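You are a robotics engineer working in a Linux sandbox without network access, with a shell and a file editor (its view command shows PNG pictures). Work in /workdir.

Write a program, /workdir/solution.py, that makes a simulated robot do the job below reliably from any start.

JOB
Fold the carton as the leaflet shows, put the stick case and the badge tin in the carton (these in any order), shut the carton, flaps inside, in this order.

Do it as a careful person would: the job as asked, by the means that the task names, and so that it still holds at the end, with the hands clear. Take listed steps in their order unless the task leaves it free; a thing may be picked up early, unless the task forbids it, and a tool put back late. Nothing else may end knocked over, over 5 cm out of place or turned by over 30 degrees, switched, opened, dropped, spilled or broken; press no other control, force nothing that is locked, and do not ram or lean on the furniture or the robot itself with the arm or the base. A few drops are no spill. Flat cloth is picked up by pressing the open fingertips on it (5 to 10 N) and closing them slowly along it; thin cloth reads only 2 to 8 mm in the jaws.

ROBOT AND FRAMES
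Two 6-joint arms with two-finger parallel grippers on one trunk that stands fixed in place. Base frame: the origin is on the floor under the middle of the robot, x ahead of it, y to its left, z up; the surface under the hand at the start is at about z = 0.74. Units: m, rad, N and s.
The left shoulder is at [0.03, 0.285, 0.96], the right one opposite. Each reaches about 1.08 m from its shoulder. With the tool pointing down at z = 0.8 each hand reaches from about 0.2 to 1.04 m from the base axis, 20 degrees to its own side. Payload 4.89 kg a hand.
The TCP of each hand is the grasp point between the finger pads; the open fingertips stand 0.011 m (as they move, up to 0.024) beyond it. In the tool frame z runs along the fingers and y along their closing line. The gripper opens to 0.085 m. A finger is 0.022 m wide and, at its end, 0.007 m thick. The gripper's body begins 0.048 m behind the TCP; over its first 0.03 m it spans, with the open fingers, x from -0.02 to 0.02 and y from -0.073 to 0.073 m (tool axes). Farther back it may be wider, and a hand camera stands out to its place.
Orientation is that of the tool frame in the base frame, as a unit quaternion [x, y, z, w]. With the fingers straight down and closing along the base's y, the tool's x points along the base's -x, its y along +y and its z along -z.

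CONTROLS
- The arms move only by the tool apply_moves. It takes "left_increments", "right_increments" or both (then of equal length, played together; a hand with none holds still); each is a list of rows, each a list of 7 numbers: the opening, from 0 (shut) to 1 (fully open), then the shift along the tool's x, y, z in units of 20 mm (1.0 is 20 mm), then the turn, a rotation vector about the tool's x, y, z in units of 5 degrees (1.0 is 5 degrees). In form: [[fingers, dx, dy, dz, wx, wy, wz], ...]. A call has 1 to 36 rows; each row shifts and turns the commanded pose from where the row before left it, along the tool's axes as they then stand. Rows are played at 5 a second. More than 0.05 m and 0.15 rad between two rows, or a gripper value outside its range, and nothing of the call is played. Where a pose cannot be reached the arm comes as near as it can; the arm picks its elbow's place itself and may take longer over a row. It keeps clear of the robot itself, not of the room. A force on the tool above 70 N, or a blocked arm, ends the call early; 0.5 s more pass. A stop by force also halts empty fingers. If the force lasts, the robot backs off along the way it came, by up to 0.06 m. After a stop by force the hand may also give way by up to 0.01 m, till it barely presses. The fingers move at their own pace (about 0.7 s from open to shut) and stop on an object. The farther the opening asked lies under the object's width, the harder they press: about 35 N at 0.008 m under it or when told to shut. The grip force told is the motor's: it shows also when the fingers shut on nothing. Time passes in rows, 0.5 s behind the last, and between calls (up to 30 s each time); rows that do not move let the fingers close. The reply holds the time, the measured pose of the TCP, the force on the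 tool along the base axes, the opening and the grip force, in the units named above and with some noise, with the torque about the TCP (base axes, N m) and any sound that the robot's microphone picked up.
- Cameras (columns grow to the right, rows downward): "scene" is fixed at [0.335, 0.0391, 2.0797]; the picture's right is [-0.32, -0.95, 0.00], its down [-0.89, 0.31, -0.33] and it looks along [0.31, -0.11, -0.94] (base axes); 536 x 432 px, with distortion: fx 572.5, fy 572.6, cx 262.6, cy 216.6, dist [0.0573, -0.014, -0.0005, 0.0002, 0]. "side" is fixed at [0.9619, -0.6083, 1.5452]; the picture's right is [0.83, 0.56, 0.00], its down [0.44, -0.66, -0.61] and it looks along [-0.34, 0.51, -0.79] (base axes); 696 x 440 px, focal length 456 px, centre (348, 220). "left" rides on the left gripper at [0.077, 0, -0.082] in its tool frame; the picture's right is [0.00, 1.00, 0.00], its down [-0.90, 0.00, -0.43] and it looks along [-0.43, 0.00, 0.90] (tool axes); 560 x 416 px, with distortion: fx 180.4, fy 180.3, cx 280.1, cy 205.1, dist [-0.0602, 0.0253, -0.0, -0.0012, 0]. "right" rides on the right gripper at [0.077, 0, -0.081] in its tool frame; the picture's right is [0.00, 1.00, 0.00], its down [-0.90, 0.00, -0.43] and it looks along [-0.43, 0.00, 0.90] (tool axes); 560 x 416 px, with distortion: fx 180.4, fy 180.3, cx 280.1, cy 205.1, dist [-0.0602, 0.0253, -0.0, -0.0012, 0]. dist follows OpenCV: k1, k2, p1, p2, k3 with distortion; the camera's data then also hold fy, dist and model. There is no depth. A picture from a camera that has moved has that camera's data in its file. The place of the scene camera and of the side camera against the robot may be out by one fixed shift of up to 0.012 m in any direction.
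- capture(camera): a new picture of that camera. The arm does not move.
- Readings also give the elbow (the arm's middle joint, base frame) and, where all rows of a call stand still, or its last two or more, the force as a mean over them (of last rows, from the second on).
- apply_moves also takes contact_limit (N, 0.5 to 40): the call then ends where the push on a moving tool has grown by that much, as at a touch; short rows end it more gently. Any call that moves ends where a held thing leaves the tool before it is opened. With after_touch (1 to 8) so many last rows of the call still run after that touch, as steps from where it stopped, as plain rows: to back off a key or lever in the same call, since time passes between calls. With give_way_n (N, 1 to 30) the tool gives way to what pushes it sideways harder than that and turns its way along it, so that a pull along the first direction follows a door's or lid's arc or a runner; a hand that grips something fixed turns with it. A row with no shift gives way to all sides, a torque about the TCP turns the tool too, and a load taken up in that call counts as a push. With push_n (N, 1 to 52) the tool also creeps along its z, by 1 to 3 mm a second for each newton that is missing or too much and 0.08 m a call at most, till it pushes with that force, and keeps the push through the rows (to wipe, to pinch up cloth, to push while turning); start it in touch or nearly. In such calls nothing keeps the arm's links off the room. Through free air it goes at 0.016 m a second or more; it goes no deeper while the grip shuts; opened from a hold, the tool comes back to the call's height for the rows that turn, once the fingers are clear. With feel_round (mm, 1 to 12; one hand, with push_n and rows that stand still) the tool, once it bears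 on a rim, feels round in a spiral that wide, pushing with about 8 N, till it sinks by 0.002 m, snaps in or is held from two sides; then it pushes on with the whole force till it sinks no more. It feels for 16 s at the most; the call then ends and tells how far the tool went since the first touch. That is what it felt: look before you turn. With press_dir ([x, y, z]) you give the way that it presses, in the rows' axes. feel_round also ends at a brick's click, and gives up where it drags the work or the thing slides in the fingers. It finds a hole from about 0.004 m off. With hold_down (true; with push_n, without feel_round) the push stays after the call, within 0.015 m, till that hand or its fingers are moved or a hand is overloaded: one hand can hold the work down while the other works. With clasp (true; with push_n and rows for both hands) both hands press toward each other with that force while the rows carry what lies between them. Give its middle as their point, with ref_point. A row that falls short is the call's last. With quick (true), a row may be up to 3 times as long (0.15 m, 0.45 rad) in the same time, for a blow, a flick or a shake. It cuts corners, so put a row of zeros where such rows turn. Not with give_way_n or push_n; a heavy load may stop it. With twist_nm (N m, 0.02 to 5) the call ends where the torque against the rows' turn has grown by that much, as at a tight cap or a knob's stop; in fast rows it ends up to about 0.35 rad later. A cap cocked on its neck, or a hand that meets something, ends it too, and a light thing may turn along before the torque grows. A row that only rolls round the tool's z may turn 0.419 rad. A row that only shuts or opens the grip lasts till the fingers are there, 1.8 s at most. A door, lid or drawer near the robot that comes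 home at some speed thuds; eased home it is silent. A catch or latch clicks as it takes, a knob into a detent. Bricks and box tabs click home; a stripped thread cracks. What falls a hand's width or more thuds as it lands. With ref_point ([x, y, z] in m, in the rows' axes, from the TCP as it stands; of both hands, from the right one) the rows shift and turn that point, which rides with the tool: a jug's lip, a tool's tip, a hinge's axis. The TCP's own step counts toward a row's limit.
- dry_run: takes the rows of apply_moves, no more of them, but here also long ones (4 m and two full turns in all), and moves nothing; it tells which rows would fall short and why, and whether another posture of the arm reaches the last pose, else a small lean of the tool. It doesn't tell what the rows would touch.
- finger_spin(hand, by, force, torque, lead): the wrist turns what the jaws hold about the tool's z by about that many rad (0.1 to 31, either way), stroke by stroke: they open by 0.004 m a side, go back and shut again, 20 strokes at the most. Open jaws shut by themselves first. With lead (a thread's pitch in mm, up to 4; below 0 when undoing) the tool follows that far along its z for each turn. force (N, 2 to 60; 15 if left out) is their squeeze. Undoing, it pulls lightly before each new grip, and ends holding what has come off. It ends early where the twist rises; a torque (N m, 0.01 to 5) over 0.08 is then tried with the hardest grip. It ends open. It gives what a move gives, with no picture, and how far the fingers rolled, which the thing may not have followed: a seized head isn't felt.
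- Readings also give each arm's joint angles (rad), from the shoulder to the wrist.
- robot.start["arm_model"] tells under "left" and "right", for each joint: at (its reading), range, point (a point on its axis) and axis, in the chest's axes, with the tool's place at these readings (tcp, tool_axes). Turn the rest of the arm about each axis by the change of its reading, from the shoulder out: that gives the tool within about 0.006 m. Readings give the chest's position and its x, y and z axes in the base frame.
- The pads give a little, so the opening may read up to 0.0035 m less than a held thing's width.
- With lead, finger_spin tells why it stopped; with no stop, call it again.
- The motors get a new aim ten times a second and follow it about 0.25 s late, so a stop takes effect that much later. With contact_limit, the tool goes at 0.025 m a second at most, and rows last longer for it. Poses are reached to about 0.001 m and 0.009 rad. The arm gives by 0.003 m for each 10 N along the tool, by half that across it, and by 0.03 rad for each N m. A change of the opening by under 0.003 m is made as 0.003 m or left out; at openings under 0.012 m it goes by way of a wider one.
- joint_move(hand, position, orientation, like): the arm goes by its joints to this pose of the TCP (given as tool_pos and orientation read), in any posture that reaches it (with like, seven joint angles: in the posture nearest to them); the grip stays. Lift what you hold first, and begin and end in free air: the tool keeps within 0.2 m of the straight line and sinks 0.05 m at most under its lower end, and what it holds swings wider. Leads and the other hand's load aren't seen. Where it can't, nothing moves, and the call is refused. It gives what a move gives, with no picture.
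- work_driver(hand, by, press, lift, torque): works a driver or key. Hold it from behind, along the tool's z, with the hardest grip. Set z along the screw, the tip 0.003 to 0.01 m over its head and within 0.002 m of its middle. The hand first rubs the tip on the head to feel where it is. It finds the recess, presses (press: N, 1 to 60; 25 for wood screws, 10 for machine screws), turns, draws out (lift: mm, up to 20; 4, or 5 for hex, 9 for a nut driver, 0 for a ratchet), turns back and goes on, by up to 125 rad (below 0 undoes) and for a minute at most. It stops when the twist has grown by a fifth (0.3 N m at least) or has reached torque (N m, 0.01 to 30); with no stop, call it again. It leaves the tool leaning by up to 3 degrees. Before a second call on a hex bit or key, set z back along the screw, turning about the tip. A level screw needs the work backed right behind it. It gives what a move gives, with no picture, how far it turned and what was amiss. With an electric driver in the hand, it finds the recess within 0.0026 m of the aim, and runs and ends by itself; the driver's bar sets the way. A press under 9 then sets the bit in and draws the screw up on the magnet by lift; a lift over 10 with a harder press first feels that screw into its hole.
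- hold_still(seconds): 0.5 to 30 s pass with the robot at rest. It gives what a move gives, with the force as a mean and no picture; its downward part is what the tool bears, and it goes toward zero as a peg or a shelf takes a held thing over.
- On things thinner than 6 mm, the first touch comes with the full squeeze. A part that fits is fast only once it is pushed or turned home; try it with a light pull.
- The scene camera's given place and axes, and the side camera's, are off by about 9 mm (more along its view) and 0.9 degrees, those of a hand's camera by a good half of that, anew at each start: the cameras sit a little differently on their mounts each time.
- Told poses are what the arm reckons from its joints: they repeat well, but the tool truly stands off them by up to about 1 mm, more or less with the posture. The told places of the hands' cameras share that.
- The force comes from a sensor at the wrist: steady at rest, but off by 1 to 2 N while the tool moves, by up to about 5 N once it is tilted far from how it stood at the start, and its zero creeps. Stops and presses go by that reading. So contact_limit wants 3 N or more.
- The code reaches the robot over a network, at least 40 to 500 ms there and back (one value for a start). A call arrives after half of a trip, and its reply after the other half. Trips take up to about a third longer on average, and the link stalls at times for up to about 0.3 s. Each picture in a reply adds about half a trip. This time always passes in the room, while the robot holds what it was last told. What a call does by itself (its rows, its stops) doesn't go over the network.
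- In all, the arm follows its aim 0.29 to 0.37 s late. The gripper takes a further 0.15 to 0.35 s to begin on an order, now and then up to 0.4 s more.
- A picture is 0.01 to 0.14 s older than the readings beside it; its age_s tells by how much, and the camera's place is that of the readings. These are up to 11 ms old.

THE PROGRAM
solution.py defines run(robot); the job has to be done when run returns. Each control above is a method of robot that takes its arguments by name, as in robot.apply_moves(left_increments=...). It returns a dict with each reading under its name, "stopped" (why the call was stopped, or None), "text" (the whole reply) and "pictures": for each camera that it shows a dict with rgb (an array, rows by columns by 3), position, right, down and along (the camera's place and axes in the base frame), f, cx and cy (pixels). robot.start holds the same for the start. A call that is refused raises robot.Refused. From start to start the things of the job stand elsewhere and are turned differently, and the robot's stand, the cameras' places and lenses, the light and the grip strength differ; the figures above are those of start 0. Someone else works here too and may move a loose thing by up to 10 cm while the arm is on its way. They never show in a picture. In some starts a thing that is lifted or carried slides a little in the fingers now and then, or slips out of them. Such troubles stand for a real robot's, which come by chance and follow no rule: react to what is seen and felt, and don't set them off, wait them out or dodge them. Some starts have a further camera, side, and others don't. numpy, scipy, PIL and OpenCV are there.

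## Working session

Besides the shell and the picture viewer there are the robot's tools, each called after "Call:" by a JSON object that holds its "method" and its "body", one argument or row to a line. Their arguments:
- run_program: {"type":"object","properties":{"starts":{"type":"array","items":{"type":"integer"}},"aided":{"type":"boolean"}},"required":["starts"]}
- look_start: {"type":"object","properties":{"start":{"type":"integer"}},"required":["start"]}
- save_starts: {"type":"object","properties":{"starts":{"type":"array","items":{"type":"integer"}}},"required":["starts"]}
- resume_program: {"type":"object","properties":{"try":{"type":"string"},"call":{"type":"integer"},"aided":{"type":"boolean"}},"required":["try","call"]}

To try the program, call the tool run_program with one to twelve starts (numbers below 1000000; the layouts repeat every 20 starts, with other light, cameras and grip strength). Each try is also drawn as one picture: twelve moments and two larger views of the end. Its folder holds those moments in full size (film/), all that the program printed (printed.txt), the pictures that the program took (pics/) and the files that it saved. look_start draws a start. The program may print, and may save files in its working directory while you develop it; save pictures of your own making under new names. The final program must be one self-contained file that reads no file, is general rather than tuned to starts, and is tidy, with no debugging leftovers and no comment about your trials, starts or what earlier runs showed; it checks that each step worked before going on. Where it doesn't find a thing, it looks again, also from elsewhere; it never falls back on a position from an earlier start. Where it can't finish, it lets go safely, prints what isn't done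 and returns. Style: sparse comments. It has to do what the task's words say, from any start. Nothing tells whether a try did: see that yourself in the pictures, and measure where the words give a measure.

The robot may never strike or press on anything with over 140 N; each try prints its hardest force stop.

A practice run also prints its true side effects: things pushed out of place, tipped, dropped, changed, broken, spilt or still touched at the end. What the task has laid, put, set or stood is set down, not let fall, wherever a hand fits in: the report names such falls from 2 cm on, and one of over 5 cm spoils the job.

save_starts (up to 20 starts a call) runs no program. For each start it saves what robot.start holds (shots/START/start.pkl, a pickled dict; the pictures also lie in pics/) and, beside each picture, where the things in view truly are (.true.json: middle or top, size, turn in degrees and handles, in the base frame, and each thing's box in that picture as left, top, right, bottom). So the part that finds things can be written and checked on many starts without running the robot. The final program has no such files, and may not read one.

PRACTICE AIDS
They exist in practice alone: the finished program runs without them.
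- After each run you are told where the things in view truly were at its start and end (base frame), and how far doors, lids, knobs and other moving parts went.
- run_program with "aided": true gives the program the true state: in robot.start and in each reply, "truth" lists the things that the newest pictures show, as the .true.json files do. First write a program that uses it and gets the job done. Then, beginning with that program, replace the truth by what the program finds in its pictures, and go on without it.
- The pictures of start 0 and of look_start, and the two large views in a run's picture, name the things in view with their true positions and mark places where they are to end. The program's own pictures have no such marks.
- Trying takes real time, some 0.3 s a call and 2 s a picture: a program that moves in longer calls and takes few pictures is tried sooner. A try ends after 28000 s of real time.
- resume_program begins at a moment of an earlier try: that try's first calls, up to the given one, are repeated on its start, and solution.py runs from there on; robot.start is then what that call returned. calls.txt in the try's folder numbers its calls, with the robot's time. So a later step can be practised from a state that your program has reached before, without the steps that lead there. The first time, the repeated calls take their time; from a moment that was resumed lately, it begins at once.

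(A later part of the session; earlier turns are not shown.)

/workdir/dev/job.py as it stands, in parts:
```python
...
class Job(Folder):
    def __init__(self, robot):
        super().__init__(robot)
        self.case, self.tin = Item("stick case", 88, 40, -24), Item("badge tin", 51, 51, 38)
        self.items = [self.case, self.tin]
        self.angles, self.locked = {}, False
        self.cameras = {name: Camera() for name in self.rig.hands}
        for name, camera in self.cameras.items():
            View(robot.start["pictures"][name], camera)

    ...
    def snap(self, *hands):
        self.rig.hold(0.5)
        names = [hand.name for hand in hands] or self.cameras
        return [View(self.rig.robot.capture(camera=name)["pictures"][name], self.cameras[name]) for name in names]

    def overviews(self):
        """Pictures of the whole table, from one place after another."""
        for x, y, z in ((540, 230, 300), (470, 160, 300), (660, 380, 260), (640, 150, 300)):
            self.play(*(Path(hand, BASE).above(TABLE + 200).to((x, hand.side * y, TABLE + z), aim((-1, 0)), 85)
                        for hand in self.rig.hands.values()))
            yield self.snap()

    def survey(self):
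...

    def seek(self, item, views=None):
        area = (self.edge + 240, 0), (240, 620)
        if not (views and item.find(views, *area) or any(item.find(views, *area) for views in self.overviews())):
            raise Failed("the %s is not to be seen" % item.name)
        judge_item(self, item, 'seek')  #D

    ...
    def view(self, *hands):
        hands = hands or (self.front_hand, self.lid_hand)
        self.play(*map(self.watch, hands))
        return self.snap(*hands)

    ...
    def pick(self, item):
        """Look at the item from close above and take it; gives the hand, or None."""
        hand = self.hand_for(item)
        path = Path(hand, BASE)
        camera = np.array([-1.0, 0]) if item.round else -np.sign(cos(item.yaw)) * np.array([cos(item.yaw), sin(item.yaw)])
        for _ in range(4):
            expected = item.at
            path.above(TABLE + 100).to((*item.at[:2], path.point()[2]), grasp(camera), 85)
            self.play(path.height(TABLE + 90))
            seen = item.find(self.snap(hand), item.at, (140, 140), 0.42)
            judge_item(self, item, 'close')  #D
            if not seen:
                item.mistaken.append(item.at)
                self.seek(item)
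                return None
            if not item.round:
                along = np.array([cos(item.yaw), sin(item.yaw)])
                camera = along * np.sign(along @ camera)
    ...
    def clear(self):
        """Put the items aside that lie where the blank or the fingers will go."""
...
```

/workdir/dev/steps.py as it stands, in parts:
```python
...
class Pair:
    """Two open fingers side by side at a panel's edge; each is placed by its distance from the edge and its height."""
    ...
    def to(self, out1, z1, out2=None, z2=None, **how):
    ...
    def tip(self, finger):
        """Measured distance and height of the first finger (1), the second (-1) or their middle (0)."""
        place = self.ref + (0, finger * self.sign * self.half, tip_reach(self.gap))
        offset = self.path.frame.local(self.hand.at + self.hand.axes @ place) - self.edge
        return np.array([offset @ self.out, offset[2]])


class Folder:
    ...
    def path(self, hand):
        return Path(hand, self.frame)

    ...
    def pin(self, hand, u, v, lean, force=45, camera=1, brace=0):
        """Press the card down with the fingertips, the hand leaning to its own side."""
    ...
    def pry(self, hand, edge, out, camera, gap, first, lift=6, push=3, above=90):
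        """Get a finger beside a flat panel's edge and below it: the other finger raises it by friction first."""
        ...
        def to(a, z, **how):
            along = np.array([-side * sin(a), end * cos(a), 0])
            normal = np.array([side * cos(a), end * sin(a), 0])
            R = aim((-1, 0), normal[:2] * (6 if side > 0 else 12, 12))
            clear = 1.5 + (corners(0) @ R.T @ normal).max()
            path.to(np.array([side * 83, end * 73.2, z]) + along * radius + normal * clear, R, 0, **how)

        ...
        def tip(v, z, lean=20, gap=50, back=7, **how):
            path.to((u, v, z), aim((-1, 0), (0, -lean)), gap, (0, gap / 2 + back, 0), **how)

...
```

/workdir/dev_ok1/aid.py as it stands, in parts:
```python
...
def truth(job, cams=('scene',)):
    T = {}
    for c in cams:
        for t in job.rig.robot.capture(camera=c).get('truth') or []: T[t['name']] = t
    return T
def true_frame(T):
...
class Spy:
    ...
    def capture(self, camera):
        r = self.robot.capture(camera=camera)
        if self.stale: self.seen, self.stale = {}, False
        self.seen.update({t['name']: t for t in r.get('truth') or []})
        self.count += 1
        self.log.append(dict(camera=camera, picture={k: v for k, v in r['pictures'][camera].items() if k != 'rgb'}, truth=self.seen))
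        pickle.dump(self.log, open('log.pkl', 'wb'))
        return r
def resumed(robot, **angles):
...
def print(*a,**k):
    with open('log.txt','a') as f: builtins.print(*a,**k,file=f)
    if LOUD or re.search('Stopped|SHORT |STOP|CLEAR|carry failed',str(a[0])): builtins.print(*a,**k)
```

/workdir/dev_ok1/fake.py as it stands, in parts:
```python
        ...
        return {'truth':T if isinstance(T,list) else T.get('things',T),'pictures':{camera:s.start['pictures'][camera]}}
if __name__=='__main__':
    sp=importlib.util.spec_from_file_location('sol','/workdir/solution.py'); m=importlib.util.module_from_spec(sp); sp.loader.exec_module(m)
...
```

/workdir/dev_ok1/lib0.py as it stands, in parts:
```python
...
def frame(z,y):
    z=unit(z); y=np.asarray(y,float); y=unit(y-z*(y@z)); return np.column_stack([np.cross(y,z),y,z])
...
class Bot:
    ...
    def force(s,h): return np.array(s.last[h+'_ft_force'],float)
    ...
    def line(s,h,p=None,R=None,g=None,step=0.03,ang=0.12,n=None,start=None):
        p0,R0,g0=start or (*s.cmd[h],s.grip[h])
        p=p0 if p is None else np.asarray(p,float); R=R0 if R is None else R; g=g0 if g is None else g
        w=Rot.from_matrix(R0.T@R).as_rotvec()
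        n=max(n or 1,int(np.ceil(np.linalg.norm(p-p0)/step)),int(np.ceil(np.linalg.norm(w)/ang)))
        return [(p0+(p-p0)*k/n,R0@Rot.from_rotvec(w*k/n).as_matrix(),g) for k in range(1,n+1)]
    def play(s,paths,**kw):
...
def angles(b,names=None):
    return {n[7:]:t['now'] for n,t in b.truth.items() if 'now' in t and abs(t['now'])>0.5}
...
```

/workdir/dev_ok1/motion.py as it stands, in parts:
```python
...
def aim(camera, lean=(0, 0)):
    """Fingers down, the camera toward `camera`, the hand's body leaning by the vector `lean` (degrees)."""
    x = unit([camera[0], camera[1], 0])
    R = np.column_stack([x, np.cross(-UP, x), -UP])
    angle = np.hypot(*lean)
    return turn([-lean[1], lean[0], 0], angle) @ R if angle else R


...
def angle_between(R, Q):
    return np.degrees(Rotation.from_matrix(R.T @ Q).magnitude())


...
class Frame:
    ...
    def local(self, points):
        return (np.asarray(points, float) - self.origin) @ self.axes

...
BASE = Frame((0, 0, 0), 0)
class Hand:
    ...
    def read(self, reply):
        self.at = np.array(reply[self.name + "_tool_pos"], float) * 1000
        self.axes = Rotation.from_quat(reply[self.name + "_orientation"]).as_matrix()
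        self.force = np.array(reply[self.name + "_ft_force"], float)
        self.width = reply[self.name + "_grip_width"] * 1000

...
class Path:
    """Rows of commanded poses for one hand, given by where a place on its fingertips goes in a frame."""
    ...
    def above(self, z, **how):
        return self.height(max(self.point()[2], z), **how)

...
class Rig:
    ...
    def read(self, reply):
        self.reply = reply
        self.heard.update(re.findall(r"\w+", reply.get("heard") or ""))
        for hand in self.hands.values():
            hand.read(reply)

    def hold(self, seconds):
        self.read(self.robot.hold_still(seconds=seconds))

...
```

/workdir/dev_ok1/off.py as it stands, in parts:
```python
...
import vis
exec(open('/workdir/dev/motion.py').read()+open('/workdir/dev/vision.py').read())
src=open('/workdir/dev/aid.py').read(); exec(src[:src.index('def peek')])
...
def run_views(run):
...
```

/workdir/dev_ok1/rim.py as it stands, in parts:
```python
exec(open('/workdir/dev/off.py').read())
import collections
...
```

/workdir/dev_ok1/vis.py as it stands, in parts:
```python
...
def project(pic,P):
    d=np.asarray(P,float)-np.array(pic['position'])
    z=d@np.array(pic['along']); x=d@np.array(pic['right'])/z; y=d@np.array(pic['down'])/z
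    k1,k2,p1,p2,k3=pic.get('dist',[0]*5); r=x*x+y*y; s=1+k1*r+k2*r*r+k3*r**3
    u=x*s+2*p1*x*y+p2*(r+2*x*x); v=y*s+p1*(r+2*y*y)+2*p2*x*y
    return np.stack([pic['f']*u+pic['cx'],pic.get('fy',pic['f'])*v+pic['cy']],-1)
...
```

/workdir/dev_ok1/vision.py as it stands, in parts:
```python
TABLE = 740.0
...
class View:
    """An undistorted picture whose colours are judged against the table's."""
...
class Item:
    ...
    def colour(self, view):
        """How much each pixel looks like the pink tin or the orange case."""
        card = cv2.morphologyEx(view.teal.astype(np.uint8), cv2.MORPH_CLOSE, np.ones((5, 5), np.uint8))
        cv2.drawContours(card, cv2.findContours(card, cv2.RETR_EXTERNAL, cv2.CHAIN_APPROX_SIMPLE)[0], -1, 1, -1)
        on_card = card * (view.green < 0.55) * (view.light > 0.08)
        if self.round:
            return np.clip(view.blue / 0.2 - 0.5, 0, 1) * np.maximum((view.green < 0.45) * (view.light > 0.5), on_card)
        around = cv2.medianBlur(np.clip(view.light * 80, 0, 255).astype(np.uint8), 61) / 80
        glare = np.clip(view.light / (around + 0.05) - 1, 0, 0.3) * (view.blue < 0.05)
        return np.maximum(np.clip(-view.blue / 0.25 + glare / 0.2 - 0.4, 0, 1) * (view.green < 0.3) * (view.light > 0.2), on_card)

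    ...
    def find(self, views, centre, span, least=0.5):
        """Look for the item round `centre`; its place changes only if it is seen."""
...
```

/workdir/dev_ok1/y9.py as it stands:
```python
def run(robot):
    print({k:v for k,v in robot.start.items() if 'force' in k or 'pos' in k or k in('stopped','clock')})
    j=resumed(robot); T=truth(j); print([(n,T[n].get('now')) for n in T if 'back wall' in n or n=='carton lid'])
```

```bash
cd /workdir && python3 - <<'E'
import re
s=open('dev/vision.py').read()
s=s.replace("""        around = cv2.medianBlur(np.clip(view.light * 80, 0, 255).astype(np.uint8), 61) / 80
""","""        lit = view.table * (view.light > 0.35)
        around = cv2.blur(view.light * lit, (81, 81)) / (cv2.blur(lit, (81, 81)) + 1e-3)
""")
open('dev/vision.py','w').write(s)
E
cat > dev/items_eval.py <<'E'
exec(open('/workdir/dev/off.py').read())
import multiprocessing as mp
def one(run):
    try: V,c=run_views(run)
    except Exception as e: return []
    out=[]
    for i,v in enumerate(V):
        if v is None: continue
        for a in (("stick case", 88, 40, -24),("badge tin", 51, 51, 38)):
            if a[0] not in v.truth or (i>=2 and i%3): continue
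            t=np.array(v.truth[a[0]]['centre'])*1000
            row=[run,i,a[0]]
            it=Item(*a)
            it.find([v],t,(24,24),-9); row+=[it.score, np.linalg.norm((it.at-t)[:2])]
            it.mistaken=[t,t+(20,0,0),t-(20,0,0),t+(0,20,0),t-(0,20,0)]
            it.find([v],(750,0) if i<2 else t,(240,620) if i<2 else (120,120),-9); row+=[it.score,*it.at[:2]]
            out.append(row)
    return out
if __name__=='__main__':
    cv2.setNumThreads(1)
    runs=[d.split('/')[-1] for d in sorted(glob.glob('/workdir/runs/0[56]*')) if int(d.split('/')[-1][:3]) in (51,58,61)]
    R=sum(mp.Pool(2).map(one,runs),[])
    for n in ('stick case','badge tin'):
      for c in (0,1):
        A=np.array([r[3:] for r in R if r[2]==n and (r[1]>=2)==c]); print(n,'later' if c else 'survey',len(A))
        print('  true',np.percentile(A[:,0],[0,10,25,50]),'err',np.percentile(A[:,1],[50,90]),'false',np.percentile(A[:,2],[50,90,99,100]))
    for r in R:
        if r[5]>(0.3 if r[1]<2 else 0.52): print(r[:3],np.array(r[3:]))
E
time python3 dev/items_eval.py
```

```text
stick case survey 34
  true [-0.28  0.43  0.52  0.62] err [10.54 23.6 ] false [0.05 0.09 0.18 0.21]
stick case later 349
  true [-1.  -1.  -1.   0.5] err [16.16 45.25] false [0.02 0.22 0.48 0.55]
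badge tin survey 34
  true [-0.55  0.55  0.62  0.65] err [ 8.97 23.23] false [0.18 0.36 0.5  0.56]
badge tin later 349
  true [-1.  -1.  -1.   0.1] err [29.15 45.25] false [0.   0.23 0.47 0.49]
['051_start18', 1, 'badge tin'] [  0.57  25.55   0.32 973.   -18.  ]
['051_start4', 1, 'badge tin'] [  0.66   8.94   0.33 772.   387.  ]
['058_start1', 1, 'badge tin'] [  0.65   2.83   0.39 889.   -48.  ]
['058_start1', 60, 'stick case'] [   0.27   38.28    0.55  769.   -115.  ]
['061_start23', 0, 'badge tin'] [  0.38  15.81   0.38 964.   222.  ]
['061_start28', 1, 'badge tin'] [  0.67  27.     0.56 701.   384.  ]
['061_start30', 0, 'badge tin'] [   0.71    2.24    0.36  976.   -255.  ]
['061_start30', 1, 'badge tin'] [   0.61   20.4     0.33  973.   -243.  ]
['061_start31', 1, 'badge tin'] [   0.65   14.14    0.35  933.   -197.  ]
real	0m29.293s
user	0m52.195s
sys	0m3.437s
```

```bash
cd /workdir && cat > /tmp/a.py <<'E'
exec(open('/workdir/dev/off.py').read())
ims=[]
for run,i,at in (('061_start28',1,(701,384)),('058_start1',1,(889,-48))):
    V,c=run_views(run); v=V[i]
    it=Item("badge tin", 51, 51, 38)
    col=it.colour(v); im=np.dstack([v.table*120,v.teal*255,col*255]).astype(np.uint8)
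    p=v.project(np.array([*at,752.])).astype(int); a=v.rgb[:,:,::-1].clip(0,255).astype(np.uint8).copy()
    for x in (im,a): cv2.circle(x,tuple(p),14,(255,255,255),1)
    ims.append(np.hstack([a,im]))
cv2.imwrite('/tmp/v.png',np.vstack(ims))
E
python3 /tmp/a.py
```

```text
(no output)
```

View /tmp/v.png

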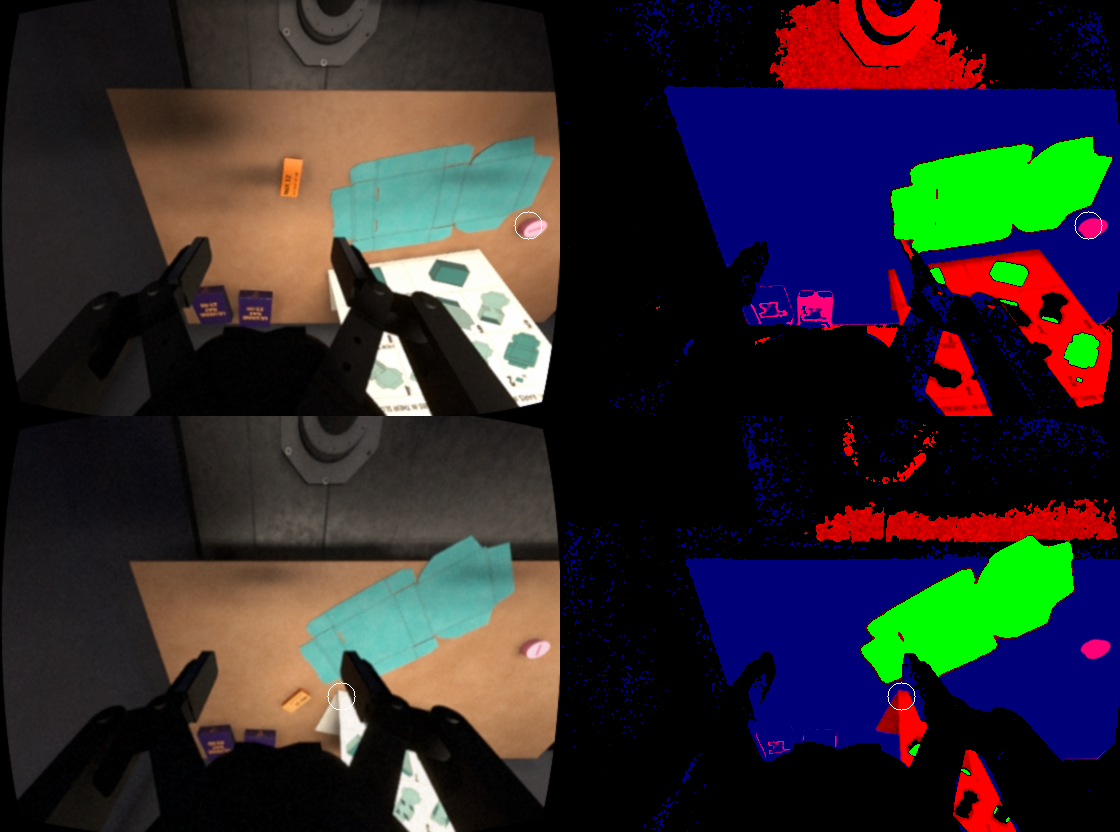

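```bash
cd /workdir && for s in 23 28 25; do echo "### $s"; sed -n '/calibrated/,/folding the ears/p' runs/061_start$s/log.txt | cut -c1-150; done; sed -n '/rolling the front/,/folding the back/p' runs/061_start25/log.txt | cut -c1-150; grep -v '^ *$' runs/061_start28/calls.txt | sed -n '1,3p;50,75p' | cut -c1-200
```

```text
### 23
[calibrated q 0.94] t=94 #19 err [ 0.3 -0.8 -0.3] at [669. -27.] 0.2  
[cal] {'left': [-1.44, -3.13, -0.54, -0.02, -0.14, 0.49], 'right': [-4.67, 4.04, -2.47, -0.56, 0.27, -0.29]}
== folding the sides up
[look q 0.98] t=117 #20 err [ 0.7 -0.6 -0.2] at [669. -27.] 0.2  
[look q 0.96] t=160 #22 err [ 0.5 -0.5 -0.2] at [668. -27.] -0.3 sl=87 efl=-13 ebl=-13 
[look q 0.94] t=160 #22 err [ 0.5 -0.5 -0.2] at [668. -27.] -0.3  
    {('side', -1): 88}
[look q 0.95] t=177 #23 err [ 0.3 -0.2 -0.2] at [668. -27.] -0.3  
[look q 0.93] t=222 #25 err [ 0.4 -0.3 -0.2] at [668. -27.] -0.2  
[look q 0.93] t=222 #25 err [ 0.4 -0.3 -0.2] at [668. -27.] -0.2  
    {('side', 1): 0}
[look q 0.95] t=240 #26 err [ 0.5  0.  -0.2] at [668. -27.] -0.2  
[look q 0.99] t=280 #28 err [ 0.8 -0.2 -0. ] at [667. -26.] 0.0 efr=-9 
[look q 0.99] t=280 #28 err [ 0.8 -0.2 -0. ] at [667. -26.] 0.0  
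    {('side', 1): 86}
== folding the ears in
### 28
[calibrated q 0.96] t=70 #17 err [ 0.3 -0.2  0. ] at [578.  -5.] 0.0  
[cal] {'left': [8.97, 4.94, 2.14, 0.32, -0.51, -0.05], 'right': [5.94, -0.01, -11.35, -0.41, 0.43, -0.29]}
== folding the sides up
[look q 0.96] t=92 #18 err [ 0.1 -0.4  0.1] at [578.  -5.] 0.0  
[look q 0.97] t=130 #20 err [-0.  -0.3  0. ] at [578.  -5.] -0.4 sl=87 efl=-14 ebl=-14 
[look q 0.96] t=130 #20 err [ 0.  -0.2  0. ] at [578.  -5.] -0.4  
    {('side', -1): 85}
[look q 0.96] t=144 #21 err [-0.1 -0.3  0. ] at [578.  -5.] -0.4  
[look q 0.95] t=187 #23 err [-0.2 -0.3  0.1] at [578.  -5.] -0.5  
[look q 0.95] t=187 #23 err [-0.2 -0.3  0.1] at [578.  -5.] -0.5  
    {('side', 1): 0}
[look q 0.96] t=203 #24 err [-0.6 -0.4 -0. ] at [578.  -5.] -0.4  
[look q 0.94] t=245 #26 err [-0.2 -0.3  0. ] at [578.  -5.] -0.4  
[look q 0.95] t=245 #26 err [-0.3 -0.3  0. ] at [578.  -5.] -0.4  
    {('side', 1): 0}
[look q 0.96] t=260 #27 err [-0.5 -0.3 -0. ] at [578.  -5.] -0.5  
[look q 0.95] t=300 #29 err [0.2 0.1 0.1] at [576.  -5.] -0.2 efr=-11 
[look q 0.95] t=300 #29 err [0.3 0.1 0.2] at [576.  -5.] -0.2  
    {('side', 1): 86}
== folding the ears in
### 25
[calibrated q 0.95] t=74 #17 err [ 0.8 -0.1  0.3] at [617. -27.] 0.4  
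[cal] {'left': [-2.91, -5.0, 3.6, -0.01, -0.4, 0.12], 'right': [6.29, 0.64, 10.17, 0.04, -0.19, -0.57]}
== folding the sides up
[look q 0.98] t=95 #18 err [1.4 0.6 0.5] at [617. -27.] 0.4  
[look q 0.97] t=135 #20 err [0.7 0.3 0.3] at [616. -27.] -0.1 sl=88 efl=-16 ebl=-16 
[look q 0.97] t=135 #20 err [0.7 0.3 0.3] at [616. -27.] -0.1  
    {('side', -1): 87}
[look q 0.95] t=151 #21 err [1.2 1.  0.3] at [616. -27.] 0.0  
[look q 0.98] t=192 #23 err [1.5 0.8 0.6] at [615. -27.] 0.0 efr=-10 
[look q 0.97] t=192 #23 err [1.6 0.8 0.6] at [615. -27.] 0.0  
    {('side', 1): 86}
== folding the ears in
== rolling the front wall over the ears
[look q 0.92] t=324 #30 err [0.6 0.1 0.3] at [613. -28.] 0.0  
[look q 0.96] t=362 #32 err [0.2 0.6 0.2] at [612. -27.] -0.2  
[look q 0.96] t=362 #32 err [0.2 0.6 0.2] at [612. -27.] -0.2  
    {'front': 2}
[look q 0.92] t=378 #33 err [-0.4  0.1  0.3] at [612. -27.] -0.1  
[look q 0.96] t=412 #35 err [-0.2  0.9  0. ] at [611. -26.] -0.2 sl=82 fw=49 top=6 
[look q 0.97] t=412 #35 err [-0.2  0.9  0. ] at [611. -26.] -0.2  
    {'front': 52}
[look q 0.90] t=428 #36 err [-1.   1.1  0.2] at [611. -26.] -0.2  
    pinch w 9.2 grip 17 [-5.7 -2.1  5.9]
    HEARD {'heard': 'click, click'}
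    press [-8.2  4.9 33.9] {'click'}
[look q 0.93] t=465 #38 err [1.4 1.4 0.5] at [613. -27.] -0.4 sl=90 sr=90 efl=90 efr=90 fw=89 top=92 in=88 
[look q 0.93] t=465 #38 err [1.4 1.5 0.5] at [613. -27.] -0.4  
    {'front': 90, 'top': 90, 'inner': 90}
== creasing the lid's flap and wings
[look q 0.98] t=481 #39 err [2.2 1.1 0.7] at [613. -27.] -0.4  
[look q 0.92] t=513 #41 err [1.  1.4 0.4] at [613. -28.] -0.4  
[look q 0.93] t=513 #41 err [1.  1.3 0.4] at [613. -28.] -0.4  
    {'flap': 0}
[look q 0.97] t=530 #42 err [1.8 1.2 0.6] at [613. -28.] -0.4  
[look q 0.91] t=560 #44 err [1.2 1.3 0.3] at [612. -28.] -0.2 flap=57 
[look q 0.91] t=560 #44 err [1.3 1.2 0.4] at [612. -28.] -0.2  
    {'flap': 56}
[look q 0.96] t=578 #45 err [2.  0.8 0.5] at [612. -28.] -0.2  
[look q 0.91] t=612 #47 err [1.8 1.5 0.4] at [612. -29.] -0.5 wl=93 
[look q 0.91] t=612 #47 err [1.6 1.6 0.4] at [612. -29.] -0.5  
    {('wing', -1): 97}
[look q 0.96] t=629 #48 err [1.2 1.  0.3] at [612. -29.] -0.5  
[look q 0.93] t=663 #50 err [1.4 1.8 0.4] at [611. -29.] -0.2 wr=95 
[look q 0.93] t=663 #50 err [1.4 1.9 0.4] at [611. -29.] -0.2  
    {('wing', 1): 94}
== folding the back wall up
1 2.6 s apply_moves
2 3.7 s hold_still
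3 3.8 s capture
50 85.9 s apply_moves
51 90.4 s apply_moves
52 91.5 s hold_still
53 91.5 s capture
54 95.6 s apply_moves
55 97.2 s apply_moves
56 98.8 s apply_moves
57 99.9 s apply_moves
58 101.1 s apply_moves
59 103.1 s apply_moves
60 108.5 s apply_moves
61 119.0 s hold_still
62 121.8 s apply_moves
63 123.5 s apply_moves
64 124.8 s apply_moves
65 128.8 s apply_moves
66 129.8 s hold_still
67 129.9 s capture
68 130.0 s capture
69 134.8 s apply_moves
70 138.1 s apply_moves
71 139.5 s apply_moves
72 141.3 s apply_moves
73 142.2 s apply_moves
74 143.4 s apply_moves
75 144.5 s hold_still
```

```bash
cd /workdir && python3 - <<'E'
s=open('dev/job.py').read()
s=s.replace('''        """Pictures of the whole table, from one place after another."""
        for x, y, z in ((540, 230, 300), (470, 160, 300), (660, 380, 260), (640, 150, 300)):
            self.play(*(Path(hand, BASE).above(TABLE + 200).to((x, hand.side * y, TABLE + z), aim((-1, 0)), 85)
                        for hand in self.rig.hands.values()))
            yield self.snap()
''','''        """Pictures of the whole table from two places, then from two others."""
        for places in (((540, 230, 300), (470, 160, 300)), ((660, 380, 260), (640, 150, 300))):
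            views = []
            for x, y, z in places:
                self.play(*(Path(hand, BASE).above(TABLE + 200).to((x, hand.side * y, TABLE + z), aim((-1, 0)), 85)
                            for hand in self.rig.hands.values()))
                views += self.snap()
            yield views
''')
s=s.replace('''        area = (self.edge + 240, 0), (240, 620)
        if not (views and item.find(views, *area) or any(item.find(views, *area) for views in self.overviews())):
''','''        if not (views and self.spot(item, views) or any(self.spot(item, views) for views in self.overviews())):
''')
s=s.replace('''    def seek(self, item, views=None):
''','''    def spot(self, item, views):
        return item.find(views, (self.edge + 240, 0), (240, 620))

    def seek(self, item, views=None):
''')
s=s.replace('''        for _ in range(4):
            todo = [name for name in names if self.angles.get(name, 0) < least]
            if not todo:
                return
''','''        for tries in range(7):
            todo = [name for name in names if self.angles.get(name, 0) < least]
            if not todo:
                return
            if tries in (2, 4):  # an item may have been moved into the way
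                views = next(self.overviews())
                for item in self.items:
                    self.spot(item, views)
''')
open('dev/job.py','w').write(s)
E
cat dev/y10.py; cat dev/y9.py | head -30
```

```text
LOUD=True
DROPS={'stick case':[(-24,-72)], 'badge tin':[(88,-8)]}
_carry=Job.carry
def carry(self, hand, item, places, R):
    if DROPS[item.name]:
        u,v=DROPS[item.name].pop(0)
        path=self.path(hand).height(66,speed=60).to((u,v,66),R,speed=120).wait(0.4)
        self.play(path,carrying=True); self.play(path.grip(item.width+8).grip(0))
        T=truth(self,('scene',hand.name)); t=T.get(item.name); print('DROP',item.name,t and (self.frame.local(np.array(t['centre'])*1000),t['yaw'],t.get('tilt')))
        return False
    return _carry(self,hand,item,places,R)
Job.carry=carry
def run(robot):
    j=self=resumed(robot); j.locked=True; j.cheat=False; j.angles.update({n:90 for n in TRAY}); j.angles['lid']=0; j.tin.staged=True
    try:
        j.load(j.case); j.load(j.tin)
    except Failed as e: print('Stopped',e)
LOUD=True
def run(robot):
    j=self=resumed(robot); j.locked=True; j.cheat=False
    F=j.front_hand
    trace(j,('wall top','inner wall','front wall'))
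    path = self.path(F).above(100).to((0, -71, 100), aim((0, -1)), 85).height(58, speed=80)
    for z in (39,34,29):
        self.play(path.height(z, speed=20).wait(1))
        self.play(path.height(62, speed=30).wait(0.4))
    self.play(path.to((0,-60,62)))
    for z in (39,32):
        self.play(path.height(z, speed=20).wait(1))
        self.play(path.height(62, speed=30).wait(0.4))
    j.rig.hold(20); self.play(path.height(100))
```

```bash
cd /workdir && cat > dev/z1.py <<'E'
LOUD=True
def run(robot):
    j=self=resumed(robot); j.cheat=False
    F,L=j.front_hand,j.lid_hand
    s=1
    self.pin(F,-s*12,-52,40,camera=-1,brace=s*3)
    _p=j.play; line=[]
    def play(*a,**k):
        r=_p(*a,**k); f=L.force@j.frame.axes; line.append('(%.1f %.1f %.1f)'%tuple(f)); return r
    def angle():
        T={t['name']:t for t in robot.capture(camera=L.name).get('truth') or []}
        return [T.get('carton '+n,{}).get('now') for n in ('right side',)]
    j.play=play
    for du in (0,0,0,0,-1,1,-1,1,0,0):
        line.clear()
        pair=self.pry(L,(129.8+du,30),(1,0),(-1,0),36,(0,1),above=30)
        print(du,'z0 %.1f'%pair.edge[2],'edge %.1f'%pair.edge[0],' '.join(line[1:]),angle())
        _p(pair.to(-3,2,speed=20).to(9,2,speed=20).to(9,30))
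E
./mk z1.py
```

```text
(no output)
```

Call:
{"method": "resume_program", "body": {
  "try": "061_start28",
  "call": 68,
  "aided": true
}}

```text
start 28: the program ran to its end; ended at 269 s after 97 calls; force stops 0; side effects: promo is still touched; picture: runs/062_start28/film.png
truly, at the start (base frame, m): carton middle [0.652, 0.089, 0.741], turned 11.0 degrees; stick case middle [0.579, -0.197, 0.748], turned 174.0 degrees; carton inside top [0.651, 0.091, 0.743], turned 11.0 degrees; badge tin middle [0.712, 0.434, 0.748], turned 116.0 degrees; carton left front ear middle [0.568, -0.032, 0.741], turned to -0.0 degrees (shut 90.0, open 0.0); carton right lid wing middle [0.706, 0.303, 0.741], turned to 0.0 degrees (shut 90.0, open 0.0); carton lid flap middle [0.596, 0.371, 0.741], turned to 0.0 degrees (shut 90.0, open 0.0); carton inner wall middle [0.682, -0.063, 0.741], turned to 0.0 degrees (shut 90.0, open 0.0); carton wall top middle [0.677, -0.036, 0.741], turned to -0.0 degrees (shut 90.0, open 0.0); carton lid middle [0.613, 0.282, 0.741], turned to 0.0 degrees (shut 90.0, open 0.0); carton front wall middle [0.671, -0.01, 0.741], turned to -0.0 degrees (shut 90.0, open 0.0); carton left side middle [0.548, 0.069, 0.741], turned to -0.0 degrees (shut 90.0, open 0.0); carton right back ear middle [0.736, 0.208, 0.741], turned to 0.0 degrees (shut 90.0, open 0.0); carton back wall middle [0.632, 0.188, 0.741], turned to -0.0 degrees (shut 90.0, open 0.0); carton left lid wing middle [0.519, 0.266, 0.741], turned to 0.0 degrees (shut 90.0, open 0.0); leaflet middle [0.919, 0.147, 0.873], turned -79.0 degrees
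truly, at the end (base frame, m): carton middle [0.577, -0.005, 0.741], turned 1.0 degrees; stick case middle [0.58, -0.379, 0.748], turned 180.0 degrees; carton inside top [0.577, -0.003, 0.743], turned 1.0 degrees; badge tin middle [0.712, 0.434, 0.748], turned 116.0 degrees; carton front wall middle [0.578, -0.105, 0.742], turned to 0.2 degrees (shut 90.0, open 0.0); carton right side middle [0.682, -0.003, 0.747], turned to 12.3 degrees (shut 90.0, open 0.0); carton wall top middle [0.579, -0.133, 0.742], turned to -0.1 degrees (shut 90.0, open 0.0); carton left front ear middle [0.489, -0.107, 0.765], turned to -13.8 degrees (shut 90.0, open 0.0); carton left side middle [0.495, -0.006, 0.766], turned to 87.2 degrees (shut 90.0, open 0.0); carton right back ear middle [0.681, 0.097, 0.747], turned to 0.0 degrees (shut 90.0, open 0.0); carton inner wall middle [0.579, -0.16, 0.742], turned to 0.1 degrees (shut 90.0, open 0.0); carton right front ear middle [0.683, -0.106, 0.747], turned to 0.1 degrees (shut 90.0, open 0.0); carton back wall middle [0.576, 0.096, 0.741], turned to 0.0 degrees (shut 90.0, open 0.0); carton left back ear middle [0.487, 0.094, 0.765], turned to -13.8 degrees (shut 90.0, open 0.0); carton right lid wing middle [0.67, 0.196, 0.742], turned to 0.1 degrees (shut 90.0, open 0.0); leaflet middle [0.919, 0.147, 0.873], turned -79.0 degrees
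truly, parts that move: carton left front ear turns from 90 (shut) to 0 (open) degrees: -0 at the start, -29.7 to -0 on the way, -13.8 at the end; carton right lid wing turns from 90 (shut) to 0 (open) degrees: 0 at the start, 0 to 0.1 on the way, 0.1 at the end; carton lid flap turns from 90 (shut) to 0 (open) degrees: 0 at the start, 0 to 0.2 on the way, -0 at the end; carton inner wall turns from 90 (shut) to 0 (open) degrees: 0 at the start, -0.1 to 0.1 on the way, 0.1 at the end; carton wall top turns from 90 (shut) to 0 (open) degrees: -0 at the start, -0.1 to -0 on the way, -0.1 at the end; carton lid turns from 90 (shut) to 0 (open) degrees: 0 at the start, -0.1 to 0 on the way, -0.1 at the end; carton front wall turns from 90 (shut) to 0 (open) degrees: -0 at the start, -0.1 to 0.2 on the way, 0.2 at the end; carton left side turns from 90 (shut) to 0 (open) degrees: -0 at the start, -0 to 147.1 on the way, 87.2 at the end
    HEARD {'taken': ''}
[resumed] t=130 sl=87 efl=-14 ebl=-14 | at [578.4  -4.8] -0.4 tilt 0
0 z0 -0.5 edge 129.0 (-0.0 0.4 1.3) (2.6 0.0 0.0) (9.1 0.3 -0.2) (7.9 1.6 -1.1) (6.6 -1.7 -2.4) [15.3]
0 z0 -0.3 edge 129.2 (-0.7 -0.6 0.7) (2.6 0.6 0.9) (8.0 0.7 -0.1) (6.4 1.4 -1.0) (5.9 -1.2 -2.7) [17.0]
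0 z0 -0.2 edge 128.8 (-0.2 1.1 0.9) (1.7 0.4 0.5) (8.9 0.2 -0.2) (8.0 1.5 -1.5) (5.5 -1.8 -3.0) [20.0]
0 z0 -0.4 edge 127.8 (0.4 1.0 1.1) (1.0 0.6 0.8) (8.0 0.3 0.0) (10.0 -0.1 0.4) (7.9 2.7 -1.3) (5.3 -1.7 -2.6) [22.8]
-1 z0 -0.3 edge 128.2 (-0.3 -0.0 0.0) (2.8 0.2 0.4) (9.5 0.3 0.5) (6.2 3.1 -0.1) (4.9 -1.9 -2.6) [23.5]
1 z0 -0.3 edge 127.8 (0.1 0.2 0.1) (0.2 0.6 0.2) (5.0 0.9 -0.2) (9.5 -0.1 0.5) (6.4 3.1 -0.9) (4.6 -0.7 -1.5) [25.0]
-1 z0 -0.2 edge 127.6 (-0.4 0.7 0.0) (3.4 0.2 0.0) (7.8 -0.0 1.3) (10.2 -0.5 1.0) (6.2 2.8 -0.9) (5.0 -1.9 -2.0) [25.2]
1 z0 -0.5 edge 127.6 (-0.1 0.4 0.4) (0.5 0.0 -0.3) (4.3 1.9 0.0) (9.5 0.4 0.2) (6.4 3.6 -1.0) (5.7 -2.1 -1.7) [27.0]
SHORT left at [726.  24. 793.] [-2.1 -0.4  1.5] [-0.2  0.4 -0.1] play
0 z0 -0.3 edge 126.3 (-0.3 -0.8 1.6) (0.7 0.3 1.5) (3.2 -0.3 0.7) (9.5 -0.3 0.7) (5.7 3.9 -0.9) (5.9 -2.5 -2.1) [27.2]
0 z0 -0.3 edge 125.8 (-0.4 -1.1 1.8) (0.6 0.4 0.6) (3.8 1.7 0.7) (7.9 0.4 0.9) (10.1 0.2 1.4) (6.0 3.4 -1.0) (4.4 -2.1 -1.9) [28.6]
```

```bash
cd /workdir && python3 - <<'E'
for run,a,b in (('061_start28',130,300),('061_start23',160,280),('061_start25',324,412),('061_start25',481,560)):
    L=[l.split() for l in open(f'runs/{run}/calls.txt') if l.strip()]
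    out=[];p=0
    for n,t,_,c in L:
        t=float(t)
        if a<t<=b: out.append(('%s:%.1f'%(n,t-p)) if c=='apply_moves' else c[0].upper())
        p=t
    print(run,' '.join(out))
E
ls runs/061_start28/film; cat runs/061_start28/printed.txt | cut -c1-300
```

```text
061_start28 69:4.8 70:3.3 71:1.4 72:1.8 73:0.9 74:1.2 H C 77:4.2 78:1.6 79:1.6 80:1.2 81:1.1 82:1.2 83:1.2 84:1.1 85:2.0 86:5.4 H 88:2.8 89:1.6 90:2.4 91:3.7 H C C 95:4.9 96:3.3 97:1.3 98:1.8 99:1.0 100:2.1 H C 103:4.2 104:1.6 105:1.7 106:1.2 107:1.2 108:1.1 109:1.2 110:1.2 111:2.0 112:5.4 H 114:2.8 115:1.6 116:1.4 117:3.8 H C C 121:4.9 122:3.3 123:1.4 124:1.7 125:1.0 126:1.2 H C 129:4.3 130:1.6 131:1.6 132:1.1 133:1.2 134:2.0 135:5.4 H 137:2.7 138:1.9 139:1.4 140:4.7 H C C
061_start23 C C 78:4.9 79:3.4 80:1.4 81:2.8 82:1.0 83:2.1 H C 86:4.5 87:1.7 88:1.6 89:1.3 90:1.3 91:1.2 92:1.3 93:1.3 94:2.0 95:5.5 H 97:2.9 98:1.6 99:2.3 100:3.9 H C C 104:5.2 105:3.3 106:1.5 107:2.6 108:1.0 109:2.2 H C 112:4.4 113:1.7 114:1.6 115:1.3 116:1.3 117:2.1 118:5.5 H 120:2.9 121:1.6 122:2.4 123:3.9
061_start25 140:4.9 141:1.6 142:1.6 143:1.2 144:1.2 145:1.2 146:1.2 147:1.2 148:2.1 149:6.2 H 151:3.2 152:1.6 153:2.3 154:3.8 H C C 158:5.1 159:3.2 160:1.4 161:2.0 162:1.0 163:1.2 H C 166:5.0 167:1.5 168:1.6 169:1.2 170:2.1 171:2.0 172:6.2 H 174:2.4 175:1.5 176:2.3 177:3.8
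061_start25 H C 213:5.0 214:1.6 215:1.5 216:1.2 217:1.3 218:0.9 219:2.2 220:3.4 H 222:2.8 223:1.5 224:2.3 225:3.8 H C C 229:4.9 230:3.3 231:1.4 232:2.5 233:0.9 234:2.1 H C 237:4.9 238:1.6 239:1.6 240:1.2 241:1.2 242:1.0 243:2.0 244:3.4 H 246:2.0 247:1.6 248:2.2 249:3.8
00_0s.png
01_43s.png
02_69s.png
03_108s.png
04_149s.png
05_224s.png
06_288s.png
07_407s.png
08_511s.png
09_700s.png
10_828s.png
11_937s.png
STOP stopped in row 9 (right hand): the held thing left the tool; the comma
    carry failed 53.699999999999996
```

```bash
cd /workdir && cat > dev/z1.py <<'E'
LOUD=True
def run(robot):
    j=self=resumed(robot); j.cheat=False
    F,L=j.front_hand,j.lid_hand
    _p=j.play; line=[]
    def play(*a,**k):
        r=_p(*a,**k); f=L.force@j.frame.axes; pr=a[0] if isinstance(a[0],Pair) else sys._getframe(1).f_locals['pair']
        print('  F',f,'tip1',pr.tip(1)+(pr.edge[0]-129.8,pr.edge[2]),'tip2',pr.tip(-1)+(pr.edge[0]-129.8,pr.edge[2]),'pin',F.force@j.frame.axes,'w %.1f'%L.width); return r
    def angle():
        T={t['name']:t for t in robot.capture(camera=L.name).get('truth') or []}
        return [T.get('carton '+n,{}).get('now') for n in ('right side',)], 'carton' in T and j.frame.local(true_frame(T).origin)
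    j.play=play
    for du in (0,0):
        pair=self.pry(L,(129.8+du,30),(1,0),(-1,0),36,(0,1))
        print(du,angle())
        _p(pair.to(-3,8,speed=20).to(20,8,speed=20).to(20,30))
E
./mk z1.py
```

```text
(no output)
```

Call:
{"method": "resume_program", "body": {
  "try": "061_start28",
  "call": 76,
  "aided": true
}}

```text
start 28: the program ran to its end; ended at 175 s after 23 calls; force stops 0; side effects: promo is still touched; picture: runs/063_start28/film.png
truly, at the start (base frame, m): carton middle [0.652, 0.089, 0.741], turned 11.0 degrees; stick case middle [0.579, -0.197, 0.748], turned 174.0 degrees; carton inside top [0.651, 0.091, 0.743], turned 11.0 degrees; badge tin middle [0.712, 0.434, 0.748], turned 116.0 degrees; carton left front ear middle [0.568, -0.032, 0.741], turned to -0.0 degrees (shut 90.0, open 0.0); carton right lid wing middle [0.706, 0.303, 0.741], turned to 0.0 degrees (shut 90.0, open 0.0); carton lid flap middle [0.596, 0.371, 0.741], turned to 0.0 degrees (shut 90.0, open 0.0); carton inner wall middle [0.682, -0.063, 0.741], turned to 0.0 degrees (shut 90.0, open 0.0); carton wall top middle [0.677, -0.036, 0.741], turned to -0.0 degrees (shut 90.0, open 0.0); carton lid middle [0.613, 0.282, 0.741], turned to 0.0 degrees (shut 90.0, open 0.0); carton front wall middle [0.671, -0.01, 0.741], turned to -0.0 degrees (shut 90.0, open 0.0); carton left side middle [0.548, 0.069, 0.741], turned to -0.0 degrees (shut 90.0, open 0.0); carton right back ear middle [0.736, 0.208, 0.741], turned to 0.0 degrees (shut 90.0, open 0.0); carton back wall middle [0.632, 0.188, 0.741], turned to -0.0 degrees (shut 90.0, open 0.0); carton left lid wing middle [0.519, 0.266, 0.741], turned to 0.0 degrees (shut 90.0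, open 0.0); leaflet middle [0.919, 0.147, 0.873], turned -79.0 degrees
truly, at the end (base frame, m): carton middle [0.578, -0.005, 0.741], turned 0.0 degrees; stick case middle [0.58, -0.379, 0.748], turned 180.0 degrees; carton inside top [0.578, -0.003, 0.743], turned 0.0 degrees; badge tin middle [0.712, 0.434, 0.748], turned 116.0 degrees; carton front wall middle [0.578, -0.106, 0.742], turned to 0.1 degrees (shut 90.0, open 0.0); carton wall top middle [0.578, -0.133, 0.742], turned to -0.1 degrees (shut 90.0, open 0.0); carton right side middle [0.683, -0.005, 0.741], turned to 0.0 degrees (shut 90.0, open 0.0); carton left front ear middle [0.488, -0.106, 0.765], turned to -13.9 degrees (shut 90.0, open 0.0); carton left side middle [0.495, -0.005, 0.766], turned to 87.3 degrees (shut 90.0, open 0.0); carton inner wall middle [0.578, -0.16, 0.742], turned to 0.1 degrees (shut 90.0, open 0.0); carton right back ear middle [0.683, 0.095, 0.742], turned to 0.1 degrees (shut 90.0, open 0.0); carton right front ear middle [0.683, -0.107, 0.742], turned to 0.1 degrees (shut 90.0, open 0.0); carton back wall middle [0.578, 0.096, 0.741], turned to 0.0 degrees (shut 90.0, open 0.0); carton left back ear middle [0.489, 0.095, 0.765], turned to -13.9 degrees (shut 90.0, open 0.0); carton right lid wing middle [0.673, 0.194, 0.742], turned to 0.1 degrees (shut 90.0, open 0.0); leaflet middle [0.919, 0.147, 0.873], turned -79.0 degrees
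truly, parts that move: carton left front ear turns from 90 (shut) to 0 (open) degrees: -0 at the start, -14 to -0 on the way, -13.9 at the end; carton right lid wing turns from 90 (shut) to 0 (open) degrees: 0 at the start, 0 to 0.1 on the way, 0.1 at the end; carton lid flap turns from 90 (shut) to 0 (open) degrees: 0 at the start, 0 to 0 on the way, -0 at the end; carton inner wall turns from 90 (shut) to 0 (open) degrees: 0 at the start, 0 to 0.1 on the way, 0.1 at the end; carton wall top turns from 90 (shut) to 0 (open) degrees: -0 at the start, -0.1 to -0 on the way, -0.1 at the end; carton lid turns from 90 (shut) to 0 (open) degrees: 0 at the start, 0 to 0 on the way, -0 at the end; carton front wall turns from 90 (shut) to 0 (open) degrees: -0 at the start, -0 to 0.1 on the way, 0.1 at the end; carton left side turns from 90 (shut) to 0 (open) degrees: -0 at the start, -0 to 87.3 on the way, 87.3 at the end
    HEARD {'taken': ''}
[resumed] t=145 sl=87 efl=-14 ebl=-14 | at [578.4  -4.9] -0.4 tilt 0
  F [-2.1 -1.2  5.7] tip1 [ 9.  -0.4] tip2 [ 9.3 -0.4] pin [-3.1 -0.7 44.1] w 36.3
  F [-1.3 -0.9  3.6] tip1 [ 9.2 -0.5] tip2 [16.1 -0.1] pin [-3.4 -0.6 44.3] w 36.3
  F [1.5 0.6 2.6] tip1 [ 0.3 -0.3] tip2 [ 7.2 -0. ] pin [-3.3 -0.7 44.3] w 36.3
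  F [7.2 1.1 2. ] tip1 [-0.6 -0.3] tip2 [6.2 0. ] pin [-3.7 -0.7 44.6] w 36.3
  F [7.9 0.7 1.6] tip1 [-0.6 -0.3] tip2 [6.1 0. ] pin [-3.8 -0.6 44.8] w 36.3
  F [7.4 1.7 1.3] tip1 [-1.3  5.5] tip2 [ 5.6 -0.3] pin [-3.5 -0.8 44.9] w 36.3
  F [ 8.5 -1.6 -2.8] tip1 [5.4 6.1] tip2 [-2.1  5.8] pin [-4.  -0.6 44.7] w 36.3
0 ([14.1], array([0. , 0.1, 0. ]))
  F [-2.9  1.3  6.9] tip1 [ 9.  -0.2] tip2 [ 9.1 -0.3] pin [-3.2 -0.7 44.3] w 36.9
  F [-0.4 -0.9  2.8] tip1 [ 9.2 -0.4] tip2 [16.2  0.1] pin [-3.5 -0.6 44.5] w 36.3
  F [1.7 0.6 2.7] tip1 [-0.4 -0.3] tip2 [6.6 0.2] pin [-3.6 -0.6 44.4] w 36.3
  F [7.5 1.1 1. ] tip1 [-1.  -0.1] tip2 [5.9 0.3] pin [-4.  -0.8 44.9] w 36.3
  F [9.9 0.5 1.2] tip1 [-1.2 -0.2] tip2 [5.6 0.3] pin [-4.1 -0.7 45. ] w 36.3
  F [8.3 1.4 0.4] tip1 [-1.8  5.9] tip2 [ 5.1 -0. ] pin [-4.2 -0.2 44.7] w 36.3
  F [ 9.5 -2.8 -2.6] tip1 [5. 6.] tip2 [-2.6  5.9] pin [-4.6 -0.5 45.4] w 36.3
0 ([14.7], array([-0.6,  0. ,  0. ]))
```

```bash
cd /workdir && cat > dev/z1.py <<'E'
LOUD=True
def run(robot):
    f0=np.array(robot.start['left_ft_force'])
    j=self=resumed(robot); j.cheat=False
    F,L=j.front_hand,j.lid_hand
    pr=Pair(j.path(L),(129.8,30),(1,0),(-1,0),36,(0,1))
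    print(f0,'F',L.force@j.frame.axes,'tip1',pr.tip(1),'tip2',pr.tip(-1),'pin',F.force@j.frame.axes,'w %.1f'%L.width, L.axes.round(3).tolist())
    robot.capture(camera='side')
E
./mk z1.py
```

```text
(no output)
```

Call:
{"method": "resume_program", "body": {
  "try": "061_start28",
  "call": 84,
  "aided": true
}}

```text
start 28: the program ran to its end; ended at 159 s after 6 calls; force stops 0; side effects: promo is still touched; promo right side is still touched; picture: runs/064_start28/film.png
truly, at the start (base frame, m): carton middle [0.652, 0.089, 0.741], turned 11.0 degrees; stick case middle [0.579, -0.197, 0.748], turned 174.0 degrees; carton inside top [0.651, 0.091, 0.743], turned 11.0 degrees; badge tin middle [0.712, 0.434, 0.748], turned 116.0 degrees; carton left front ear middle [0.568, -0.032, 0.741], turned to -0.0 degrees (shut 90.0, open 0.0); carton right lid wing middle [0.706, 0.303, 0.741], turned to 0.0 degrees (shut 90.0, open 0.0); carton lid flap middle [0.596, 0.371, 0.741], turned to 0.0 degrees (shut 90.0, open 0.0); carton inner wall middle [0.682, -0.063, 0.741], turned to 0.0 degrees (shut 90.0, open 0.0); carton wall top middle [0.677, -0.036, 0.741], turned to -0.0 degrees (shut 90.0, open 0.0); carton lid middle [0.613, 0.282, 0.741], turned to 0.0 degrees (shut 90.0, open 0.0); carton front wall middle [0.671, -0.01, 0.741], turned to -0.0 degrees (shut 90.0, open 0.0); carton left side middle [0.548, 0.069, 0.741], turned to -0.0 degrees (shut 90.0, open 0.0); carton right back ear middle [0.736, 0.208, 0.741], turned to 0.0 degrees (shut 90.0, open 0.0); carton back wall middle [0.632, 0.188, 0.741], turned to -0.0 degrees (shut 90.0, open 0.0); carton left lid wing middle [0.519, 0.266, 0.741], turned to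 0.0 degrees (shut 90.0, open 0.0); leaflet middle [0.919, 0.147, 0.873], turned -79.0 degrees
truly, at the end (base frame, m): carton middle [0.578, -0.005, 0.741], turned 0.0 degrees; stick case middle [0.58, -0.379, 0.748], turned 180.0 degrees; carton inside top [0.578, -0.003, 0.743], turned 0.0 degrees; badge tin middle [0.712, 0.434, 0.748], turned 116.0 degrees; carton right side middle [0.684, -0.006, 0.741], turned to -0.0 degrees (shut 90.0, open 0.0); carton front wall middle [0.578, -0.106, 0.742], turned to 0.1 degrees (shut 90.0, open 0.0); carton wall top middle [0.577, -0.133, 0.742], turned to -0.1 degrees (shut 90.0, open 0.0); carton right back ear middle [0.684, 0.095, 0.742], turned to 0.1 degrees (shut 90.0, open 0.0); carton left front ear middle [0.488, -0.106, 0.765], turned to -14.0 degrees (shut 90.0, open 0.0); carton left side middle [0.496, -0.004, 0.766], turned to 87.3 degrees (shut 90.0, open 0.0); carton inner wall middle [0.577, -0.16, 0.742], turned to 0.1 degrees (shut 90.0, open 0.0); carton right front ear middle [0.683, -0.108, 0.742], turned to 0.1 degrees (shut 90.0, open 0.0); carton back wall middle [0.579, 0.096, 0.741], turned to 0.0 degrees (shut 90.0, open 0.0); carton right lid wing middle [0.675, 0.194, 0.742], turned to 0.1 degrees (shut 90.0, open 0.0); carton left back ear middle [0.49, 0.095, 0.765], turned to -13.9 degrees (shut 90.0, open 0.0); carton lid middle [0.58, 0.191, 0.742], turned to -0.0 degrees (shut 90.0, open 0.0)
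truly, parts that move: carton left front ear turns from 90 (shut) to 0 (open) degrees: -0 at the start, -14 to -0 on the way, -14 at the end; carton right lid wing turns from 90 (shut) to 0 (open) degrees: 0 at the start, 0 to 0.1 on the way, 0.1 at the end; carton lid flap turns from 90 (shut) to 0 (open) degrees: 0 at the start, 0 to 0 on the way, -0 at the end; carton inner wall turns from 90 (shut) to 0 (open) degrees: 0 at the start, 0 to 0.1 on the way, 0.1 at the end; carton wall top turns from 90 (shut) to 0 (open) degrees: -0 at the start, -0.1 to -0 on the way, -0.1 at the end; carton lid turns from 90 (shut) to 0 (open) degrees: 0 at the start, 0 to 0 on the way, -0 at the end; carton front wall turns from 90 (shut) to 0 (open) degrees: -0 at the start, -0 to 0.1 on the way, 0.1 at the end; carton left side turns from 90 (shut) to 0 (open) degrees: -0 at the start, -0 to 87.3 on the way, 87.3 at the end
[resumed] t=158 sl=87 efl=-14 ebl=-14 | at [578.4  -4.9] -0.4 tilt 0
[2.3 0.8 3.9] F [2.3 0.8 3.9] tip1 [-12.2   8.1] tip2 [-5.2  2.4] pin [-3.5 -1.  44.6] w 36.3 [[-0.988, -0.156, 0.001], [-0.154, 0.979, 0.134], [-0.022, 0.132, -0.991]]
```

```bash
cd /workdir && python3 - <<'E'
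s=open('dev/job.py').read()
s=s.replace('''        self.rig.hold(0.5)
        names = [hand.name for hand in hands] or self.cameras
        return [View(self.rig.robot.capture(camera=name)["pictures"][name], self.cameras[name]) for name in names]
''','''        """Pictures from free hands at rest; their readings also end any drift of the reckoned commands."""
        self.rig.hold(0.5)
        views = []
        for hand in hands or self.rig.hands.values():
            if np.linalg.norm(hand.at - hand.p) > 1.2: print('    drift', hand.name, hand.at - hand.p, '%.1f' % angle_between(hand.R, hand.axes))  #D
            hand.p, hand.R = hand.at, hand.axes
            views.append(View(self.rig.robot.capture(camera=hand.name)["pictures"][hand.name], self.cameras[hand.name]))
        return views
''')
open('dev/job.py','w').write(s)
E
grep -n "snap(" dev/job.py; ./mk none.py
```

```text
24:    def snap(self, *hands):
41:                views += self.snap()
77:        return self.snap(*hands)
127:            seen = item.find(self.snap(hand), item.at, (140, 140), 0.42)
251:                views += self.snap()
408:            views = self.snap(hand)
```

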